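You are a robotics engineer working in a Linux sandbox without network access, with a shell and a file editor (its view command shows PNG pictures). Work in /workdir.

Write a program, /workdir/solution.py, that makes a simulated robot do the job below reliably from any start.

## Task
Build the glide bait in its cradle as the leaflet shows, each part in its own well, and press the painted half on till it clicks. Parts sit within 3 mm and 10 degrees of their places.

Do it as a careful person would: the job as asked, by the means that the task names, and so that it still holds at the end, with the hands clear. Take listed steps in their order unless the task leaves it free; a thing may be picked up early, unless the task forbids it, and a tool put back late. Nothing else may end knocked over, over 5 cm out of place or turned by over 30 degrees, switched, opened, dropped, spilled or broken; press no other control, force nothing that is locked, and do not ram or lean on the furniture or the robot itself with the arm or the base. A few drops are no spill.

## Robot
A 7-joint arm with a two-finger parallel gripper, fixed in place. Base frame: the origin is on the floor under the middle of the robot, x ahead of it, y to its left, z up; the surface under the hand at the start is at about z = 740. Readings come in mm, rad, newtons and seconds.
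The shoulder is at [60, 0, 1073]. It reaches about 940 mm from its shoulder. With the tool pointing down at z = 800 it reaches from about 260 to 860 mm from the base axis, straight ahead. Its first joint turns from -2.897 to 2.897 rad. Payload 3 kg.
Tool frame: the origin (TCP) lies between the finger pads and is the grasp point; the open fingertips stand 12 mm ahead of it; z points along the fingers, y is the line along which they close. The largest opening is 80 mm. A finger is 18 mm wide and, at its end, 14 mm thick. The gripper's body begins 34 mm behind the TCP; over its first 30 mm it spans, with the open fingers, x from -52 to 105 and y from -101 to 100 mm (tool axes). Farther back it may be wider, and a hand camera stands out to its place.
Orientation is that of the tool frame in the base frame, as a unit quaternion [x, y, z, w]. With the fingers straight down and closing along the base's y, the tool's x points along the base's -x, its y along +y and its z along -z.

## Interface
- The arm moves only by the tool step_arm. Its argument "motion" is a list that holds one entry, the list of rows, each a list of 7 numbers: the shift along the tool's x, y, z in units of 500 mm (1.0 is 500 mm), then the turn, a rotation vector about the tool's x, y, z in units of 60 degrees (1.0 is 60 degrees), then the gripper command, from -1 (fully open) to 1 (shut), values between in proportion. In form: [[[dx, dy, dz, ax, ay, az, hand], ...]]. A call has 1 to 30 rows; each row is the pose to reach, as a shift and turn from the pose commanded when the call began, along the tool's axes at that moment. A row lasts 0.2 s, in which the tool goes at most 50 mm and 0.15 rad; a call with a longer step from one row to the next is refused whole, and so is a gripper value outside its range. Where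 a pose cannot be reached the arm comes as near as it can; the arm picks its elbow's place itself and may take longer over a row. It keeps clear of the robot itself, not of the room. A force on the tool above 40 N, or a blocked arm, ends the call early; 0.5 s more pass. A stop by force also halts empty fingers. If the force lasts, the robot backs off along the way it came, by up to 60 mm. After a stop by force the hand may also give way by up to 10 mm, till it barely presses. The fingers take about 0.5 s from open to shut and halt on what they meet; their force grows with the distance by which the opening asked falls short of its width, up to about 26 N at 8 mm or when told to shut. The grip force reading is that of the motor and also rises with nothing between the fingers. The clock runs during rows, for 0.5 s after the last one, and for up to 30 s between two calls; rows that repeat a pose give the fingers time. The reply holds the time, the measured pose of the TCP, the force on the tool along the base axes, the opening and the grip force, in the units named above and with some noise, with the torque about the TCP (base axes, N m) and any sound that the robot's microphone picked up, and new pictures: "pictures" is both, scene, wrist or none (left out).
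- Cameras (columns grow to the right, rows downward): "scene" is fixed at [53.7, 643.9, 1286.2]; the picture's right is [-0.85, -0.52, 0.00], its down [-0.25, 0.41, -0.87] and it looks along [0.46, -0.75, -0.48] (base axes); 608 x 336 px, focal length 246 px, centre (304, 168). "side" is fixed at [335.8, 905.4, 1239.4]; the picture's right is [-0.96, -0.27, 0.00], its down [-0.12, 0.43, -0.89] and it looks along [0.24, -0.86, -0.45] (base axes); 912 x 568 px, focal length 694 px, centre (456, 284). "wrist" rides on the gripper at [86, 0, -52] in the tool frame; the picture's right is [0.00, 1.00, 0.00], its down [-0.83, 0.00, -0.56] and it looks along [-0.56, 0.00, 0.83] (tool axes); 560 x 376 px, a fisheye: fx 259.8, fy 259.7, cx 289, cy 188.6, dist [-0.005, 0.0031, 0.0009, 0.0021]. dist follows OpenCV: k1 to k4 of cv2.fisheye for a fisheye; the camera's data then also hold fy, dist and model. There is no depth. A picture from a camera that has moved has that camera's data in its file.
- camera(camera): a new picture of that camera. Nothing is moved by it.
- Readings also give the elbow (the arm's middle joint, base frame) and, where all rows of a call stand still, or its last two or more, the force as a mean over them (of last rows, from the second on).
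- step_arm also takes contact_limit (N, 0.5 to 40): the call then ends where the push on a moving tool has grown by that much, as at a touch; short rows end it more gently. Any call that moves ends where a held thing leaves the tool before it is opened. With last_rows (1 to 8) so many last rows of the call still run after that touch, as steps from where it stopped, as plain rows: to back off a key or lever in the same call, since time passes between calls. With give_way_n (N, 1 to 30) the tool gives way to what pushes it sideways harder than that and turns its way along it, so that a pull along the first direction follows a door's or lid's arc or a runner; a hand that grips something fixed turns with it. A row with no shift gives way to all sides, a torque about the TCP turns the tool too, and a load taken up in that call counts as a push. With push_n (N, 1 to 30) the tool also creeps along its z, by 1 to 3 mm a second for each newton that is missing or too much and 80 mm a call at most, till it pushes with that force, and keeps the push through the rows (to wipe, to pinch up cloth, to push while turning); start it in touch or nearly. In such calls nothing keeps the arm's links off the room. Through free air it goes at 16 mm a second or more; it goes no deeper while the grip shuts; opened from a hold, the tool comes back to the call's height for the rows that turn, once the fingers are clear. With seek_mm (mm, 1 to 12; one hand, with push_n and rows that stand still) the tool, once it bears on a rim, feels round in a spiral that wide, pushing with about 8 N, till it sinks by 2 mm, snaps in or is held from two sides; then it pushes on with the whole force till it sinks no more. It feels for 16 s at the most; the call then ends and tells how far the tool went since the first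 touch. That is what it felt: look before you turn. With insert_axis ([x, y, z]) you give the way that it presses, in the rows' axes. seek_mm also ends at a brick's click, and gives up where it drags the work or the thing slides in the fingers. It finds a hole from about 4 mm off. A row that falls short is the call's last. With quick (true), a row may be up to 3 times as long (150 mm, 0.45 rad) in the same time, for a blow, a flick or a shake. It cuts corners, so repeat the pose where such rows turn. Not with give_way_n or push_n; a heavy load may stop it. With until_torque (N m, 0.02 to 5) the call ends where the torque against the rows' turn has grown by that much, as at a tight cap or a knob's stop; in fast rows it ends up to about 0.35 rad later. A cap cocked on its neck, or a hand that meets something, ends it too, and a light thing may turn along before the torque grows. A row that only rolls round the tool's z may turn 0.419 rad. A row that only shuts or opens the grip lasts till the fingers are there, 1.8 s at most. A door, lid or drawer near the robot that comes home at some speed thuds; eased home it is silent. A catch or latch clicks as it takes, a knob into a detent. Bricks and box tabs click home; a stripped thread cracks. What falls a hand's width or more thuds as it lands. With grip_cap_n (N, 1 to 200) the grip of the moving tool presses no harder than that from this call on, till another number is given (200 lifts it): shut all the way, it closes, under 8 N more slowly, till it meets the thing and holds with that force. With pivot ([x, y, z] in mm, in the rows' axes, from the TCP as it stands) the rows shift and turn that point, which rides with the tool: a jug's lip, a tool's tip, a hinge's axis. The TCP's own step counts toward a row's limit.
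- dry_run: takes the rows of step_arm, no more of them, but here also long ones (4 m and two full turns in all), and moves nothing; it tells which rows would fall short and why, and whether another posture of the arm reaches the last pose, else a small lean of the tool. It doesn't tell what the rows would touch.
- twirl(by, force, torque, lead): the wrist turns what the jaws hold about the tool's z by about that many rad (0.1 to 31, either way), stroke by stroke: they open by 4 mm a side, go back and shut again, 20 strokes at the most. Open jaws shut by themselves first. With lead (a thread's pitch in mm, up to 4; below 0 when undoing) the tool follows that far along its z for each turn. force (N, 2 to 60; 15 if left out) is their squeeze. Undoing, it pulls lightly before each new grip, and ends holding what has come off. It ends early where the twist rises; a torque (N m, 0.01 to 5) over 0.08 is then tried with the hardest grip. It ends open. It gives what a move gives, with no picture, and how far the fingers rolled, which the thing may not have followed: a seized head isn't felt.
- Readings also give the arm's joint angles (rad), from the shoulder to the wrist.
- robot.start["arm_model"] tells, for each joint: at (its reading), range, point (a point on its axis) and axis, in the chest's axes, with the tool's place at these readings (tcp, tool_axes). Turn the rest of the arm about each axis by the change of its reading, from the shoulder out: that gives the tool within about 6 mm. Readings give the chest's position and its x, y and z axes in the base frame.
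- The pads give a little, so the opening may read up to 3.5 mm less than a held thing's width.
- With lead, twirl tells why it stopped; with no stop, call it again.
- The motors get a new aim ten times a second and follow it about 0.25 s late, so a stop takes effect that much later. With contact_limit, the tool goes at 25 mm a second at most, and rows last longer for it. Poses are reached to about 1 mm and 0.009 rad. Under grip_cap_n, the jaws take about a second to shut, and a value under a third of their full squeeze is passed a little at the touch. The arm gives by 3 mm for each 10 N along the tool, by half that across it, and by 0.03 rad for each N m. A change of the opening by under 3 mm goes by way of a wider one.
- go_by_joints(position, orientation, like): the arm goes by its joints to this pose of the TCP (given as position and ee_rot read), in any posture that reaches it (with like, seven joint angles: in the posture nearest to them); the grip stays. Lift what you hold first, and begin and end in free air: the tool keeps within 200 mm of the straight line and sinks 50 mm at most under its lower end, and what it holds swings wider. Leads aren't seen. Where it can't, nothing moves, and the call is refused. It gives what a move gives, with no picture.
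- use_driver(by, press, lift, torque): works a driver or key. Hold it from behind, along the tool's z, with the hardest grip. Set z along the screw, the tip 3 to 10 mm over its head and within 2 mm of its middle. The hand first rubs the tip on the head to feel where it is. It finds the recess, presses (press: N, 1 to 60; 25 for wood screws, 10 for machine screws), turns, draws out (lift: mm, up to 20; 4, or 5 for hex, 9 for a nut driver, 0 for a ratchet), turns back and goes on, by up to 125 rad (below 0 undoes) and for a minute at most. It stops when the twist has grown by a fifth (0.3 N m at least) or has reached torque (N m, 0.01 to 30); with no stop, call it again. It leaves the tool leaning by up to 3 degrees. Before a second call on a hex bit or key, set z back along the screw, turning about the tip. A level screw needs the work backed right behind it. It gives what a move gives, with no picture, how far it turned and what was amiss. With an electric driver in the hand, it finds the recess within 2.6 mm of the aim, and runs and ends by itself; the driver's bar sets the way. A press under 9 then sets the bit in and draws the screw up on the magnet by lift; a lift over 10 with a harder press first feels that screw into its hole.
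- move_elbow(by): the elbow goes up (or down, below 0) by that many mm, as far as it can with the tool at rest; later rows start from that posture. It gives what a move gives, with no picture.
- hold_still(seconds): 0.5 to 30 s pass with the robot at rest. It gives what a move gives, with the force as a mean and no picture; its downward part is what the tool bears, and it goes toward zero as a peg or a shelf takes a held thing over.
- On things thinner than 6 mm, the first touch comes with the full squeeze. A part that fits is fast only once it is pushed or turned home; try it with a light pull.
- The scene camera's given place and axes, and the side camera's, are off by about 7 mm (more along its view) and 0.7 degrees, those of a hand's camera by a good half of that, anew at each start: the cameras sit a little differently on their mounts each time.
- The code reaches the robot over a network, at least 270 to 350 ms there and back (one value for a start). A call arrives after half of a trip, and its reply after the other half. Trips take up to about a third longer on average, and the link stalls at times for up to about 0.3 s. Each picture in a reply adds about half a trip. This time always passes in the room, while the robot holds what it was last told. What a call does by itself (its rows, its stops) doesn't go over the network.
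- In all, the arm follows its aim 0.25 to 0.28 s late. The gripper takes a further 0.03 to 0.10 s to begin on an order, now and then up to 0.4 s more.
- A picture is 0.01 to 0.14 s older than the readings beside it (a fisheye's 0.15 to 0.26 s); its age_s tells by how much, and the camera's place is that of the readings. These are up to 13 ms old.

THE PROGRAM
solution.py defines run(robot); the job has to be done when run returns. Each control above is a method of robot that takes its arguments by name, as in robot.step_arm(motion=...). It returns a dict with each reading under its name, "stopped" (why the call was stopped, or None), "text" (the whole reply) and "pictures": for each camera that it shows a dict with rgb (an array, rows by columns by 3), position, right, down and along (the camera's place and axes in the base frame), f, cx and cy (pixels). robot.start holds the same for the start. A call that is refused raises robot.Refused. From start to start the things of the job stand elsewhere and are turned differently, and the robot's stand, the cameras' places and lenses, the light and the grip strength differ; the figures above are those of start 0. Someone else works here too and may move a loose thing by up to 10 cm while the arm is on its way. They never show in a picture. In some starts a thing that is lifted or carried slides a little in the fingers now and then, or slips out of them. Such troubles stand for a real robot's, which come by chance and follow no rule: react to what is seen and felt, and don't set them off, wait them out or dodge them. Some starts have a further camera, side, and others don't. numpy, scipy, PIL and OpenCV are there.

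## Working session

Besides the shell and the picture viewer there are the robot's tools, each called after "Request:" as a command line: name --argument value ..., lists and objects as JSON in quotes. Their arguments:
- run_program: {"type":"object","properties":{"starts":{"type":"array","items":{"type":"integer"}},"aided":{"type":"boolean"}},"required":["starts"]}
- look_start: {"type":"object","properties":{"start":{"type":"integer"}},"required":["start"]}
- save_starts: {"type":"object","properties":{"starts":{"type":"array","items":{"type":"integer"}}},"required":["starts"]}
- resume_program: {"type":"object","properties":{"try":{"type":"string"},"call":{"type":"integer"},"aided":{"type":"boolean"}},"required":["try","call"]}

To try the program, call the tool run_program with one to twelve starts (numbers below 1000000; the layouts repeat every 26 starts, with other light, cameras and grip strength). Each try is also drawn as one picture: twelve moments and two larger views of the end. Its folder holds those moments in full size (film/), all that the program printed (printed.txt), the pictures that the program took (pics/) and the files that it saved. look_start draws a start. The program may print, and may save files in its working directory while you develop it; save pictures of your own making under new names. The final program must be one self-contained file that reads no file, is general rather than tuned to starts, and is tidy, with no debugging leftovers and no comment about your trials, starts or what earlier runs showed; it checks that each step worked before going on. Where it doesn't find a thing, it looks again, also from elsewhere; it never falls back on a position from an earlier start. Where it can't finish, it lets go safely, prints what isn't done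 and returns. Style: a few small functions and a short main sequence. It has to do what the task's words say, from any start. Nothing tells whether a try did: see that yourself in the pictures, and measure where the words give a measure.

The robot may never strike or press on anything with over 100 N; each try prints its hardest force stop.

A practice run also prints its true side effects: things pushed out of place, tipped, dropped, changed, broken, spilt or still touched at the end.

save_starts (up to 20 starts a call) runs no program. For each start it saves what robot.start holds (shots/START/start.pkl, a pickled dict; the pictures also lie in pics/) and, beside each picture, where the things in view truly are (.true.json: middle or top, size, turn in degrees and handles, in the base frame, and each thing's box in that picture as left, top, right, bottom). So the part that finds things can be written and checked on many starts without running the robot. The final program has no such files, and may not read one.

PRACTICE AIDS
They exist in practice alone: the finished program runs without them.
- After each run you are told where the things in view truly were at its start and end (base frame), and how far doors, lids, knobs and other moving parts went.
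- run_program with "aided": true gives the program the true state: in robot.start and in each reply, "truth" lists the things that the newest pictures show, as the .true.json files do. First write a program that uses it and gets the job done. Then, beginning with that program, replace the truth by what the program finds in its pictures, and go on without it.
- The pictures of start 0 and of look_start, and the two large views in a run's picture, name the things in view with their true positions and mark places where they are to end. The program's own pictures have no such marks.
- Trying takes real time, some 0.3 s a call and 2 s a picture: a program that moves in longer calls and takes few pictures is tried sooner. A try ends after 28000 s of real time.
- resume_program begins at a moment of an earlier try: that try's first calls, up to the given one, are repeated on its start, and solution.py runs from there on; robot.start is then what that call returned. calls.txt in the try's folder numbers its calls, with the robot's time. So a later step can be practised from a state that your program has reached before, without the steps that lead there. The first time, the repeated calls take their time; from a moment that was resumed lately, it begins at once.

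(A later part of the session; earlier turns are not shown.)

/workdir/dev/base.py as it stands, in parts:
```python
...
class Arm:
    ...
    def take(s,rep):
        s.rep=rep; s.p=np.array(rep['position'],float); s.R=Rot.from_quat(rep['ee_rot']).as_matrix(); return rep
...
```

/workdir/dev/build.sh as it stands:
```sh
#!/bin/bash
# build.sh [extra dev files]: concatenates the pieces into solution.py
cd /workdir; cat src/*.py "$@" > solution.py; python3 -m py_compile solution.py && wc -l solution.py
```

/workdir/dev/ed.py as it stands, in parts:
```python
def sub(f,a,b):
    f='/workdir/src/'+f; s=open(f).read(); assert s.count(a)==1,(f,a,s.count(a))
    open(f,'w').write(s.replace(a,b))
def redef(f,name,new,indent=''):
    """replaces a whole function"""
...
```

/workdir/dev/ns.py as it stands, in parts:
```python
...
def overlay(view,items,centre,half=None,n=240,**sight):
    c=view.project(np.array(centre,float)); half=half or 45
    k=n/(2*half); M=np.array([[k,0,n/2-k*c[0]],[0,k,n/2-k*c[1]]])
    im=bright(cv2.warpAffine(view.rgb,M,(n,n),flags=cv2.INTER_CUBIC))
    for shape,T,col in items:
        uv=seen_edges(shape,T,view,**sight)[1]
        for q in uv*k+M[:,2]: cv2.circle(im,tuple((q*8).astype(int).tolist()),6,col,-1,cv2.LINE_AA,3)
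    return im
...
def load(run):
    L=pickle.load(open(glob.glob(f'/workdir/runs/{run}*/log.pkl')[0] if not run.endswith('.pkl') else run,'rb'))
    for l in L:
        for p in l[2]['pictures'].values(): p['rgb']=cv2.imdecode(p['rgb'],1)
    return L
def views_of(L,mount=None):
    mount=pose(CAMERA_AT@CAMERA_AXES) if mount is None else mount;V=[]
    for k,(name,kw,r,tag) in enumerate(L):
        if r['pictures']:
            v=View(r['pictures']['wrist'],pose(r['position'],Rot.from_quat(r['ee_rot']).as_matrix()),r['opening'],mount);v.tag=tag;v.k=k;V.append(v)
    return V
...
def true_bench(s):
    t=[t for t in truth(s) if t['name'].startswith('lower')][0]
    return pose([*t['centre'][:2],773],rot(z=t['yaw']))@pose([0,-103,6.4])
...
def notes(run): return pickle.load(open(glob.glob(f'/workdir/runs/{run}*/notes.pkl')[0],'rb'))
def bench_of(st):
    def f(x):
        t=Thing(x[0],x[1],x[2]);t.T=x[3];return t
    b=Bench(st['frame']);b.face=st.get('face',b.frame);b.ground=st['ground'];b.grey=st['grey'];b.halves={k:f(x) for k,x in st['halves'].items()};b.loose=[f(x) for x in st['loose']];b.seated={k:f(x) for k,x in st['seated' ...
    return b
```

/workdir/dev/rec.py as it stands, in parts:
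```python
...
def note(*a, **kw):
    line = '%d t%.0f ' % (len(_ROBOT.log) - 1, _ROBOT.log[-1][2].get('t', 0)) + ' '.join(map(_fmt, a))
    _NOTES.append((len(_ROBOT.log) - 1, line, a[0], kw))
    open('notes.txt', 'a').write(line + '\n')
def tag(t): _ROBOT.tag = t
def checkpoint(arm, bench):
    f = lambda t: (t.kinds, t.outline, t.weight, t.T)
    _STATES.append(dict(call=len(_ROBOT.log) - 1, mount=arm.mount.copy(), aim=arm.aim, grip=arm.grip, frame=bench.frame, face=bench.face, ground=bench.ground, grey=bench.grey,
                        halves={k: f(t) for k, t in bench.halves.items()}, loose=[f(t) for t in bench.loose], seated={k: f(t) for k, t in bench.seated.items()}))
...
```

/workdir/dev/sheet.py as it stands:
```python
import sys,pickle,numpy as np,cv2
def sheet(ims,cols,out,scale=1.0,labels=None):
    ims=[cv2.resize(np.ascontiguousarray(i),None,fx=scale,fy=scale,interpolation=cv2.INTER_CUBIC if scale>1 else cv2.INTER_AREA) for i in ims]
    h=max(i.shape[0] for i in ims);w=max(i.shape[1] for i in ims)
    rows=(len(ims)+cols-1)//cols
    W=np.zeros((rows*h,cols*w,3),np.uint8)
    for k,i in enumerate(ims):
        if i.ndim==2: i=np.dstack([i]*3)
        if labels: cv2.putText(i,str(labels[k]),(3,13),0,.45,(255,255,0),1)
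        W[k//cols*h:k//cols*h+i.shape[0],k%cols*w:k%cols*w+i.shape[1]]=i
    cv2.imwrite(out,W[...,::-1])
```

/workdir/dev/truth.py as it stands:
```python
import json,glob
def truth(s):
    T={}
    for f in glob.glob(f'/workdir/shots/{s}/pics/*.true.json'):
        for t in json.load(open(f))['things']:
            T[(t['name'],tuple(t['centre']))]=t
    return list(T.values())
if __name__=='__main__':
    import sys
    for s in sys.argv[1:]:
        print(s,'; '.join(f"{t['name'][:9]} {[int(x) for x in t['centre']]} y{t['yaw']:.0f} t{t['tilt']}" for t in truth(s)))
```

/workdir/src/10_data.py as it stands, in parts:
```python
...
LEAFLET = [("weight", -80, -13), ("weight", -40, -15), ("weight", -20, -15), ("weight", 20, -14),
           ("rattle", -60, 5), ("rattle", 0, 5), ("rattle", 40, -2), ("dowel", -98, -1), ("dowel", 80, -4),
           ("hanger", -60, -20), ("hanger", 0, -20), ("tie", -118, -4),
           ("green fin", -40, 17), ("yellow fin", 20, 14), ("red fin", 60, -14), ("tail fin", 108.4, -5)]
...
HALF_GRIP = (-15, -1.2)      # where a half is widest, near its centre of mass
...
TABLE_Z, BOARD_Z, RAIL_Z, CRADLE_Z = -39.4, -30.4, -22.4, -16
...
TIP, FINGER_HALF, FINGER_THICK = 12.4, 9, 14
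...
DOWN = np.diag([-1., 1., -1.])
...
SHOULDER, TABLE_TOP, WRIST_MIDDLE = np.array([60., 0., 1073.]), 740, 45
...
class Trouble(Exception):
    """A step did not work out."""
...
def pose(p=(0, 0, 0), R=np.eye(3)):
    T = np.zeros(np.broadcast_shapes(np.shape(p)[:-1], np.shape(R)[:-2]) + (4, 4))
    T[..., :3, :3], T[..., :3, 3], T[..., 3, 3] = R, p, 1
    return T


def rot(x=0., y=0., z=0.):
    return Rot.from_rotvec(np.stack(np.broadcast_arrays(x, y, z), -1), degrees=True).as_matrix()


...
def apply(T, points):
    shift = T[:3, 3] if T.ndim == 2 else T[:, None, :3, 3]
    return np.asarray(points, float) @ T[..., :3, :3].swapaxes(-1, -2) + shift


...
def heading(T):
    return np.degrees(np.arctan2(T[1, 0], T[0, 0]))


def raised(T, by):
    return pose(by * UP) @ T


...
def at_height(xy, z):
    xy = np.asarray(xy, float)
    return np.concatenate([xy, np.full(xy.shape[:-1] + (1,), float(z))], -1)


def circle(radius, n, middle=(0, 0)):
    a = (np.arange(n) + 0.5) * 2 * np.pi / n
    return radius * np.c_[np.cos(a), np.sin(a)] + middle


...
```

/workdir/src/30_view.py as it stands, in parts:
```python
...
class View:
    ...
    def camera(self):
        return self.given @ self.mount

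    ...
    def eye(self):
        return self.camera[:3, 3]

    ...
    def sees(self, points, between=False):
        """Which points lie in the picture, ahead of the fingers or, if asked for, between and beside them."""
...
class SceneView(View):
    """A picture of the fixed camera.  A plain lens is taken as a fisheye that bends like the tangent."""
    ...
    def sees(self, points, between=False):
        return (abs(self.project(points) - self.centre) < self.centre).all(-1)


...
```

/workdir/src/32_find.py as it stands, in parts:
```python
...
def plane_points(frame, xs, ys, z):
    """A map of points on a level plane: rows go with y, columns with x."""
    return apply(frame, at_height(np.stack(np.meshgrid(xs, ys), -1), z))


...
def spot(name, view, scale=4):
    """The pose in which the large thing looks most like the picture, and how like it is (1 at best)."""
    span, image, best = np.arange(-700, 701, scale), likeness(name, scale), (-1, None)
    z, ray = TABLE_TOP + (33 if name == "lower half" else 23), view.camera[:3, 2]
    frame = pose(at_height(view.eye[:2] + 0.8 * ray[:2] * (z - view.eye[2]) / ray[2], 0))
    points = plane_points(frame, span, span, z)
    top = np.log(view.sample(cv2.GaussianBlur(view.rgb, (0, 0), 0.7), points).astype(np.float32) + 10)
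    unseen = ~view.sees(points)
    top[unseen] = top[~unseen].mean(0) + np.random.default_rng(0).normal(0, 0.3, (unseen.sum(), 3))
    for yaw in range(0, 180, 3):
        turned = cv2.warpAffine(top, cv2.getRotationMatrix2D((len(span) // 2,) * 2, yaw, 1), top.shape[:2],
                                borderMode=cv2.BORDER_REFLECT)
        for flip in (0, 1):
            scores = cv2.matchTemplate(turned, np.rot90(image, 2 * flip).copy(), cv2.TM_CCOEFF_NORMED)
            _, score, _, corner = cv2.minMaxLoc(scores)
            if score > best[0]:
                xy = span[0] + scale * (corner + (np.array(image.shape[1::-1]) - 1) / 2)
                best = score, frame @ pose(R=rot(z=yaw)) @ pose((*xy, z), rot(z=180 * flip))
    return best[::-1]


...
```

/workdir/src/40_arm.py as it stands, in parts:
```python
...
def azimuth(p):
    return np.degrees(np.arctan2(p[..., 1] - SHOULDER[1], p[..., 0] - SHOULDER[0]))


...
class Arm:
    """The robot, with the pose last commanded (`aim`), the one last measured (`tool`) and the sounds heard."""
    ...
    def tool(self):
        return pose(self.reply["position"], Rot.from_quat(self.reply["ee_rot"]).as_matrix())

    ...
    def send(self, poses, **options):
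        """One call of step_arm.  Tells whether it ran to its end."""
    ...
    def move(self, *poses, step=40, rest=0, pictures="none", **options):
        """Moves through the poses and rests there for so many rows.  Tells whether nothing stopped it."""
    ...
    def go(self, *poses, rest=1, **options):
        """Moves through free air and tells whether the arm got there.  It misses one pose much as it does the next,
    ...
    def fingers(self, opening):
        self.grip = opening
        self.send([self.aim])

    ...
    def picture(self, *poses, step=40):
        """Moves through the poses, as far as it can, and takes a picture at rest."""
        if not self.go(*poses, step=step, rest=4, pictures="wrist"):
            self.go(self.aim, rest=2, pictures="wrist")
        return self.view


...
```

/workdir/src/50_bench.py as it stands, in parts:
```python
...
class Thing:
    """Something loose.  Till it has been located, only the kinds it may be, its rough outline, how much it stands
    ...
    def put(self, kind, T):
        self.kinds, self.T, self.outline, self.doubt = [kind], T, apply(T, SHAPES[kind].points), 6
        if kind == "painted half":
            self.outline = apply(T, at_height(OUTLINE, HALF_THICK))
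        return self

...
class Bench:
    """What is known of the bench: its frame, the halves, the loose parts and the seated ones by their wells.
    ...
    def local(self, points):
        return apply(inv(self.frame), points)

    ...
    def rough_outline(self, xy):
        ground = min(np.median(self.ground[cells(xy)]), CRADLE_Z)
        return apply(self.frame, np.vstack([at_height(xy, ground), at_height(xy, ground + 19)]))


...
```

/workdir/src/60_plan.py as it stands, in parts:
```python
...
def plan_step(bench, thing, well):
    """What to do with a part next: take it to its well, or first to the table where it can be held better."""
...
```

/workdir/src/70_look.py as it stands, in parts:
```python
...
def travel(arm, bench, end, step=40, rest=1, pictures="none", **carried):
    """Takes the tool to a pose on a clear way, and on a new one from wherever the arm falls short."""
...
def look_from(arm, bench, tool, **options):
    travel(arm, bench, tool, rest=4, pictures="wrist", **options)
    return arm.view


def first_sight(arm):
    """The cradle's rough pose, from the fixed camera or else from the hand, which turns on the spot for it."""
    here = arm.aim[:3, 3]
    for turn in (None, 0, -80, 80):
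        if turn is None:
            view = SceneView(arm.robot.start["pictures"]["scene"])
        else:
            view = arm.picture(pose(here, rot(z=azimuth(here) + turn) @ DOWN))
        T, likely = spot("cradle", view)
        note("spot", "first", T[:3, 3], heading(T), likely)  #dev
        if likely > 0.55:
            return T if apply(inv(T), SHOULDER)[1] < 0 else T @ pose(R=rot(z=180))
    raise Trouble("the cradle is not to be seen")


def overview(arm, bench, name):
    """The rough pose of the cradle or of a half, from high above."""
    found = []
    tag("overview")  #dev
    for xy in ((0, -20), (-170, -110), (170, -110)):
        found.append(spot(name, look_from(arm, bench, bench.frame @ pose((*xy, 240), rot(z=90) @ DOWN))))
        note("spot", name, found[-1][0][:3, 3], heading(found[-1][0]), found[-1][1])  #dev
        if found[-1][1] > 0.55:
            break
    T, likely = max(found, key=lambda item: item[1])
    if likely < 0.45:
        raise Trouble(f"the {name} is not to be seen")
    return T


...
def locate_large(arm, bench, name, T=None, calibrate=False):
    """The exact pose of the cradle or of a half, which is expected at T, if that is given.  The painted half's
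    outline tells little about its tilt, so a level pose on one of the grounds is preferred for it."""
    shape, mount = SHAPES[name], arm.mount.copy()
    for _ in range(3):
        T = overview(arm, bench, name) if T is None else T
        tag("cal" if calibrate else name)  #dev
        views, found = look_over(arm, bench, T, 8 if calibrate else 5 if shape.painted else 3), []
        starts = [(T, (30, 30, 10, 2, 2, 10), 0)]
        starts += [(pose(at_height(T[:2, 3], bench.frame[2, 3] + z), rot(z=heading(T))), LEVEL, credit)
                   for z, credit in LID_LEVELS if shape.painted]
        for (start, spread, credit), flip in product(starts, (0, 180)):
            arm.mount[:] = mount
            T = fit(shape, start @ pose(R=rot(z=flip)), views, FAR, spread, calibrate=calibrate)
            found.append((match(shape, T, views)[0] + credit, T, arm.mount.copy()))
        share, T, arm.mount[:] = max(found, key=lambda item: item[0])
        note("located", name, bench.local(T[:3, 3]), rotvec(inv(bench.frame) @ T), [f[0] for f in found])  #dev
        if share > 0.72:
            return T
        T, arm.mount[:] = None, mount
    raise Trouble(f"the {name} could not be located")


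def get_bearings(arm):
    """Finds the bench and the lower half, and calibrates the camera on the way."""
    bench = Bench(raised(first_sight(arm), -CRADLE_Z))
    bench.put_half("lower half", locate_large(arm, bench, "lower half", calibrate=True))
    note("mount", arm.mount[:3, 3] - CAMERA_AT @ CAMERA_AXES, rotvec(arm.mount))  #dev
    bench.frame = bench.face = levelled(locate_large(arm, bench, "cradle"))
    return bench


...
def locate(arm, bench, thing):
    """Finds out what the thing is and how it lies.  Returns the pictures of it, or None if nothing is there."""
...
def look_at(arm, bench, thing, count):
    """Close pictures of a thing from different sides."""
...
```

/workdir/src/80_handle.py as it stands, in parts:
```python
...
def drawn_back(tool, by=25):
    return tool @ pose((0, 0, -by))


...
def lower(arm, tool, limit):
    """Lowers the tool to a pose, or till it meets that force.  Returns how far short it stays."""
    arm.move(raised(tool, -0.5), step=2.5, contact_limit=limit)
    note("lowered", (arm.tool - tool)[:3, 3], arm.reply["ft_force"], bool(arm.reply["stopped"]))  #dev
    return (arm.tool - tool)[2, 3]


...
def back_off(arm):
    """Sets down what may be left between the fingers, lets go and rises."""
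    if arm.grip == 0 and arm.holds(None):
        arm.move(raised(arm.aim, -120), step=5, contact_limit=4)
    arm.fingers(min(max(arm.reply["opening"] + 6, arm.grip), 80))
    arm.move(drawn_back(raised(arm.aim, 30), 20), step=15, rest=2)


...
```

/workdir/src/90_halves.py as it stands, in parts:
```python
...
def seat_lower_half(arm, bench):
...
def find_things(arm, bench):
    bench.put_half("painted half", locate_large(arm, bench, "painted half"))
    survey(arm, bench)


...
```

```bash
cd /workdir && python3 - <<'E'
exec(open('/workdir/dev/ed.py').read())
sub('32_find.py','''    z, ray = TABLE_TOP + (33 if name == "lower half" else 23), view.camera[:3, 2]
    frame = pose(at_height(view.eye[:2] + 0.8 * ray[:2] * (z - view.eye[2]) / ray[2], 0))
    points = plane_points(frame, span, span, z)
''','''    z, frame = TABLE_TOP + (33 if name == "lower half" else 23), pose((400, 0, 0))
    points = plane_points(frame, span, span, z)
''')
sub('32_find.py','np.arange(-700, 701, scale)','np.arange(-900, 901, scale)')
sub('32_find.py','''    unseen = ~view.sees(points)
''','''    unseen = ~view.sees(points) | (norm(points - SHOULDER, axis=2) > 1100)
''')
redef('70_look.py','first_sight','''
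def likeliest(name, views):
    """The rough pose of a large thing from the first view that shows it plainly, or else from the best one."""
    best = None, 0.42
    for view in views:
        T, likely = spot(name, view)
        note("spot", name, T[:3, 3], heading(T), likely)  #dev
        best = max(best, (T, likely), key=lambda item: item[1])
        if likely > 0.55:
            break
    if best[0] is None:
        raise Trouble(f"the {name} is not to be seen")
    return best[0]


def first_views(arm):
    """The fixed camera's view, then those of the hand as it turns on the spot."""
    yield SceneView(arm.robot.start["pictures"]["scene"])
    here = arm.aim[:3, 3]
    for turn in (0, -70, 70, 140):
        yield arm.picture(pose(here, rot(z=azimuth(here) + turn) @ DOWN))
''')
redef('70_look.py','overview','''
def overview(arm, bench):
    """Views of the bench from high above."""
    tag("overview")  #dev
    for xy in ((0, -20), (-170, -110), (170, -110)):
        yield look_from(arm, bench, bench.frame @ pose((*xy, 240), rot(z=90) @ DOWN))
''')
sub('70_look.py','overview(arm, bench, name) if','likeliest(name, overview(arm, bench)) if')
sub('70_look.py','''    bench = Bench(raised(first_sight(arm), -CRADLE_Z))
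''','''    T = raised(likeliest("cradle", first_views(arm)), -CRADLE_Z)
    bench = Bench(T if apply(inv(T), SHOULDER)[1] < 0 else T @ pose(R=rot(z=180)))
''')
E
cat > dev/exp2.py <<'E'


def run(robot):
    arm = Arm(robot)
    bench = get_bearings(arm)
    if abs(bench.frame[1, 3] - 50) < 20:
        seat_lower_half(arm, bench)
        find_things(arm, bench); checkpoint(arm, bench)
        half = bench.halves["painted half"]
        for limit in (8, 8, 20):
            half.put("painted half", locate_large(arm, bench, "painted half", half.T))
            hook = drawn_back(half.T @ pose((HALF_GRIP[0], 41, 0), rot(z=-3) @ rot(x=12) @ rot(z=90) @ DOWN), TIP)
            arm.fingers(60)
            travel(arm, bench, raised(hook, 25))
            lower(arm, hook, 3); tag("hook"); arm.picture(arm.aim)
            for k in range(6):
                arm.move(pose(-4 * bench.frame[:3, 1]) @ arm.aim, step=4, rest=3, pictures="wrist" if k == 5 else "none")
                note("pulling", bench.local(arm.tool[:3, 3]), np.array(arm.reply["ft_force"]) @ bench.frame[:3, :3], np.array(arm.reply["wrist_torque"]) @ bench.frame[:3, :3] * 1000)
                if norm(arm.reply["ft_force"]) > limit:
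                    arm.send([arm.aim], pictures="wrist"); break
            arm.move(pose(5 * bench.frame[:3, 1]) @ arm.aim)
            arm.go(raised(arm.aim, 30), step=10)
        locate_large(arm, bench, "painted half", half.T)
    else:
        find_things(arm, bench); checkpoint(arm, bench)
        for xy, kind in (((328, -47), "tie"), ((455, 165), "rattle")):
            thing = Thing([kind], bench.rough_outline(circle(10, 8, xy))); bench.loose = [t for t in bench.loose if norm(t.middle - thing.middle) > 15] + [thing]
            views = locate(arm, bench, thing)
            if kind == "tie": look_at(arm, bench, thing, 4)
            elif views:
                plan = plan_step(bench, thing, LEAFLET[4])
                try: take(arm, bench, thing, plan, views)
                except Trouble as t: print(t)
    back_off(arm)
E
dev/build.sh dev/exp2.py dev/rec.py; cat > /tmp/fs.py <<'E'
exec(open('/workdir/dev/ns.py').read())
import time
for s in [65,39,91,40,41,43,44,45,46,47,48,49]+list(range(26)):
    t=time.time();d=pickle.load(open(f'/workdir/shots/{s}/start.pkl','rb'))
    T,l=spot('cradle',SceneView(d['pictures']['scene']));B=true_bench(s%26 if s%26!=1 else 4)
    print(s,apply(inv(B),T[:3,3])[:2].round(),round(heading(inv(B)@T)),round(l,2),round(time.time()-t,1),flush=True)
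E
nohup python3 /tmp/fs.py > /tmp/fs.txt 2>&1 &
sleep 25; cat /tmp/fs.txt
```

```text
1783 solution.py
65 [-15. -11.] -3 0.68 2.8
39 [-11.  12.] 0 0.76 2.6
91 [ 1. 12.] 0 0.64 2.7
40 [1. 4.] 0 0.68 2.8
41 [-7. -8.] 0 0.66 2.7
43 [-11.   6.] 0 0.77 2.8
44 [27.  8.] 0 0.66 2.7
45 [7. 4.] 0 0.77 2.6
46 [3. 8.] 0 0.81 2.8
```

Request:
run_program --starts '[65,74]' --aided true

```text
start 65: the program ran to its end; ended at 269 s after 62 calls; force stops 0; side effects: none; picture: runs/028_start65/film.png
truly, at the start (base frame, mm): lower bait half middle [661.0, -1.0, 765.0], turned -90.0 degrees; grey lead weight middle [617.0, -449.0, 749.0], turned -18.0 degrees; grey lead weight middle [600.0, -232.0, 758.0], turned 11.0 degrees; grey lead weight middle [774.0, -177.0, 758.0], turned -44.0 degrees; grey lead weight middle [727.0, -419.0, 749.0], turned -2.0 degrees; brass rattle middle [723.0, -456.0, 749.0], turned 99.0 degrees; brass rattle middle [515.0, -363.0, 758.0], turned -85.0 degrees; brass rattle middle [638.0, -393.0, 749.0], turned -177.0 degrees; blue dowel middle [693.0, -176.0, 758.0], turned 125.0 degrees; blue dowel middle [683.0, -436.0, 749.0], turned 63.0 degrees; short hook hanger middle [536.0, -209.0, 754.0], turned -51.0 degrees; short hook hanger middle [498.0, -215.0, 749.0], turned 8.0 degrees; long line tie middle [493.0, -328.0, 751.0], turned -2.0 degrees; green back fin middle [697.0, 175.0, 754.0], turned -173.0 degrees; yellow back fin middle [545.0, 215.0, 754.0], turned 8.0 degrees; red belly fin middle [683.0, 234.0, 754.0], turned 180.0 degrees
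truly, at the end (base frame, mm): lower bait half middle [661.0, -1.0, 765.0], turned -90.0 degrees; grey lead weight middle [617.0, -449.0, 749.0], turned -18.0 degrees; grey lead weight middle [600.0, -232.0, 758.0], turned 11.0 degrees; grey lead weight middle [774.0, -177.0, 758.0], turned -44.0 degrees; grey lead weight middle [727.0, -419.0, 749.0], turned -2.0 degrees; brass rattle middle [723.0, -456.0, 749.0], turned 97.0 degrees; brass rattle middle [515.0, -363.0, 758.0], turned -85.0 degrees; brass rattle middle [638.0, -393.0, 749.0], turned -177.0 degrees; blue dowel middle [693.0, -176.0, 758.0], turned 125.0 degrees; blue dowel middle [683.0, -436.0, 749.0], turned 63.0 degrees; short hook hanger middle [536.0, -209.0, 754.0], turned -51.0 degrees; short hook hanger middle [498.0, -215.0, 749.0], turned 8.0 degrees; long line tie middle [493.0, -328.0, 751.0], turned -2.0 degrees; green back fin middle [697.0, 175.0, 754.0], turned -173.0 degrees; yellow back fin middle [545.0, 215.0, 754.0], turned 8.0 degrees; red belly fin middle [683.0, 234.0, 754.0], turned 180.0 degrees
calls 62 pictures 52 cpu 81 wall 302 sim 269.3

start 74: the program ran to its end; ended at 362 s after 113 calls; force stops 0; side effects: none; picture: runs/028_start74/film.png
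truly, at the start (base frame, mm): lower bait half middle [661.0, 49.0, 765.0], turned -90.0 degrees; grey lead weight middle [775.0, -156.0, 758.0], turned 77.0 degrees; grey lead weight middle [683.0, -163.0, 758.0], turned -70.0 degrees; grey lead weight middle [731.0, -184.0, 758.0], turned -43.0 degrees; grey lead weight middle [787.0, -299.0, 758.0], turned -90.0 degrees; brass rattle middle [604.0, -379.0, 749.0], turned 55.0 degrees; brass rattle middle [574.0, -170.0, 758.0], turned -144.0 degrees; brass rattle middle [778.0, -331.0, 749.0], turned 85.0 degrees; blue dowel middle [720.0, -374.0, 749.0], turned -82.0 degrees; blue dowel middle [574.0, -294.0, 758.0], turned 58.0 degrees; short hook hanger middle [494.0, -237.0, 752.0], turned 90.0 degrees; short hook hanger middle [526.0, -403.0, 749.0], turned 11.0 degrees; long line tie middle [734.0, -319.0, 758.0], turned 92.0 degrees; green back fin middle [531.0, 329.0, 754.0], turned 89.0 degrees; yellow back fin middle [632.0, 294.0, 754.0], turned 151.0 degrees; red belly fin middle [510.0, 268.0, 750.0], turned -131.0 degrees
truly, at the end (base frame, mm): lower bait half middle [552.0, 48.0, 771.0], turned -90.0 degrees; grey lead weight middle [771.0, -154.0, 758.0], turned 77.0 degrees; grey lead weight middle [679.0, -162.0, 758.0], turned -69.0 degrees; grey lead weight middle [727.0, -182.0, 758.0], turned -43.0 degrees; grey lead weight middle [785.0, -297.0, 758.0], turned -89.0 degrees; brass rattle middle [604.0, -379.0, 749.0], turned 55.0 degrees; brass rattle middle [570.0, -170.0, 758.0], turned -143.0 degrees; brass rattle middle [778.0, -331.0, 749.0], turned 85.0 degrees; blue dowel middle [720.0, -374.0, 749.0], turned -82.0 degrees; blue dowel middle [572.0, -294.0, 758.0], turned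 59.0 degrees; short hook hanger middle [494.0, -237.0, 752.0], turned 90.0 degrees; short hook hanger middle [526.0, -403.0, 749.0], turned 11.0 degrees; long line tie middle [732.0, -317.0, 758.0], turned 93.0 degrees; green back fin middle [522.0, 328.0, 754.0], turned 89.0 degrees; yellow back fin middle [624.0, 295.0, 754.0], turned 151.0 degrees; red belly fin middle [501.0, 268.0, 750.0], turned -128.0 degrees
calls 113 pictures 73 cpu 44 wall 379 sim 361.4
```

```bash
cd /workdir && awk '{printf "%s; ", $0} END{print ""}' /tmp/fs.txt | sed 's/ [0-9.]*;/;/g'; grep -E "pulling|located painted|lowered" runs/028_start74/notes.txt | cut -c1-150; python3 dev/brief.py 028_start65:40:100 | cut -c1-150; cat > /tmp/v.py <<'E'
exec(open('/workdir/dev/ns.py').read())
N,S=notes('028_start65');b=bench_of(S[0]);V=views_of(load('028_start65'),S[0]['mount'])
c=apply(b.frame,(328,-60,-28));W=[v for v in V if v.tag in('locate','look at') and norm(v.eye-c)<200][:8]
T=[n[3]['T'] for n in N if n[2]=='see'][0]
ims=[overlay(v,[],c,75,300) for v in W]
ims+= [ims[0]*0]*(8-len(ims))
h=[v for v in V if v.tag=='hover']
V2=views_of(load('028_start74'));H=[v for v in V2 if v.tag=='hook']
row=np.hstack([cv2.resize(h[0].rgb,(600,403)),cv2.resize(H[-1].rgb,(600,403))])
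cv2.imwrite('/tmp/a.png',np.vstack([np.hstack(ims[:4]),np.hstack(ims[4:]),row])[...,::-1])
E
python3 /tmp/v.py
```

```text
65 [-15. -11.] -3 0.68; 39 [-11.  12.] 0 0.76; 91 [ 1. 12.] 0 0.64; 40 [1. 4.] 0 0.68; 41 [-7. -8.] 0 0.66; 43 [-11.   6.] 0 0.77; 44 [27.  8.] 0 0.66; 45 [7. 4.] 0 0.77; 46 [3. 8.] 0 0.81; 47 [ 4. -8.] 0 0.83; 48 [-5. -4.] 0 0.73; 49 [-8.  0.] 0 0.86; 0 [-5. 16.] 0 0.65; 1 [ 1. 12.] 0 0.81; 2 [-6.  9.] 0 0.74; 3 [-3. -8.] 0 0.68; 4 [-7.  4.] 0 0.69; 5 [-11.   0.] 0 0.69; 6 [  4. -15.] 0 0.86; 7 [-11.   0.] 0 0.83; 8 [13. 12.] 0 0.67; 9 [ 2. -7.] 0 0.85; 10 [-9.  4.] 0 0.76; 11 [20.  5.] 0 0.77; 12 [-4. -7.] 0 0.82; 13 [-3. 16.] 0 0.68; 14 [29. -8.] 0 0.75; 15 [ 1. -4.] 0 0.83; 16 [12. -8.] 0 0.81; 17 [ 9. 14.] 0 0.65; 18 [-33. -11.] -3 0.67; 19 [11. -8.] 0 0.77; 20 [-1.  0.] 0 0.68; 21 [-8.  8.] 0 0.86; 22 [-1.  4.] 0 0.71; 23 [ 4. -4.] 0 0.83; 24 [-14.   9.] 0 0.81; 25 [3. 8.] 0 0.69; 
23 t85 lowered [-0.2  -0.02  0.57] (-1.50 1.20 2.60) False
34 t128 located painted half [-83.4 202.  -22.4] [-0.  -0.   2.2] (0.43 0.44 0.80 0.55 0.51 0.50 0.68 0.44 0.77 0.44 0.41 0.40)
62 t223 located painted half [-82.1 201.3 -23.2] [-5.5 -3.8  1.1] (0.85 0.54 0.79 0.52 0.56 0.44 0.66 0.51 0.80 0.54 0.50 0.46)
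66 t237 lowered [-0.12 -0.04 -0.54] (0.20 0.10 -0.70) False
68 t241 pulling [-99.  236.6 -16.2] [-0.2  1.8 -0.2] [ 30.2 -29.8 -40. ]
69 t243 pulling [-98.3 235.9 -15. ] [0.4 9.6 0.6] [ 159.9   21.1 -290. ]
77 t265 located painted half [-82.  201.1 -23.1] [-5.7 -3.6  1.2] (0.85 0.54 0.83 0.53 0.54 0.45 0.66 0.49 0.80 0.55 0.50 0.47)
81 t278 lowered [-0.14 -0.91  0.05] (-0.70 -0.80 0.60) False
83 t282 pulling [-97.5 236.5 -15.3] [1.1 2.4 0.3] [  39.9   20.3 -120. ]
84 t284 pulling [-97.9 231.4 -14.1] [-0.6  0.3  2.4] [ -0.7 110.  -50. ]
85 t286 pulling [-97.7 230.5 -14.2] [-0.8  8.8  2.4] [ 89.3 100.6 140. ]
93 t308 located painted half [-82.9 196.6 -23.5] [-5.6 -3.2  0.8] (0.84 0.40 0.82 0.54 0.55 0.49 0.65 0.55 0.81 0.55 0.51 0.48)
97 t321 lowered [ 1.2 -1.5 -0.7] (-0.30 0.10 0.40) False
99 t325 pulling [-98.1 234.2 -14.2] [-0.   2.   3.3] [  49.3  110.3 -110. ]
100 t327 pulling [-98.4 231.  -14.1] [0.3 4.6 3.6] [ 39.1 140.3 -90. ]
101 t329 pulling [-98.7 230.5 -14. ] [-0.7 17.6  0.3] [179.2 121.2 410. ]
102 t331 pulling [-99.3 226.8 -14. ] [-2.5 18.6  0.1] [179.5  71.2 580. ]
103 t333 pulling [-99.6 223.6 -13.2] [-2.  21.1 -0.3] [189.5  81.3 630. ]
111 t355 located painted half [-85.  189.1 -22.4] [-0.  -0.   2.8] (0.84 0.50 0.84 0.58 0.55 0.49 0.63 0.47 0.81 0.55 0.50 0.45)
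== /workdir/runs/028_start65/notes.txt

43 stock
45 1.00 tie [329.9 -50.5 -26.5] u[0.18 0.95 -0.26] 0.53
46 1.00 tie [329.5 -51.5 -25.1] u[0.22 0.97 0.06] 0.46
47 1.00 tie [329.5 -49.8 -28.7] u[0.13 0.97 -0.19] 0.44
54 1.00 rattle [454.9 164. -29.1] u[-0. -0.01 1.] 0.90 hov0.44 w10.20
```

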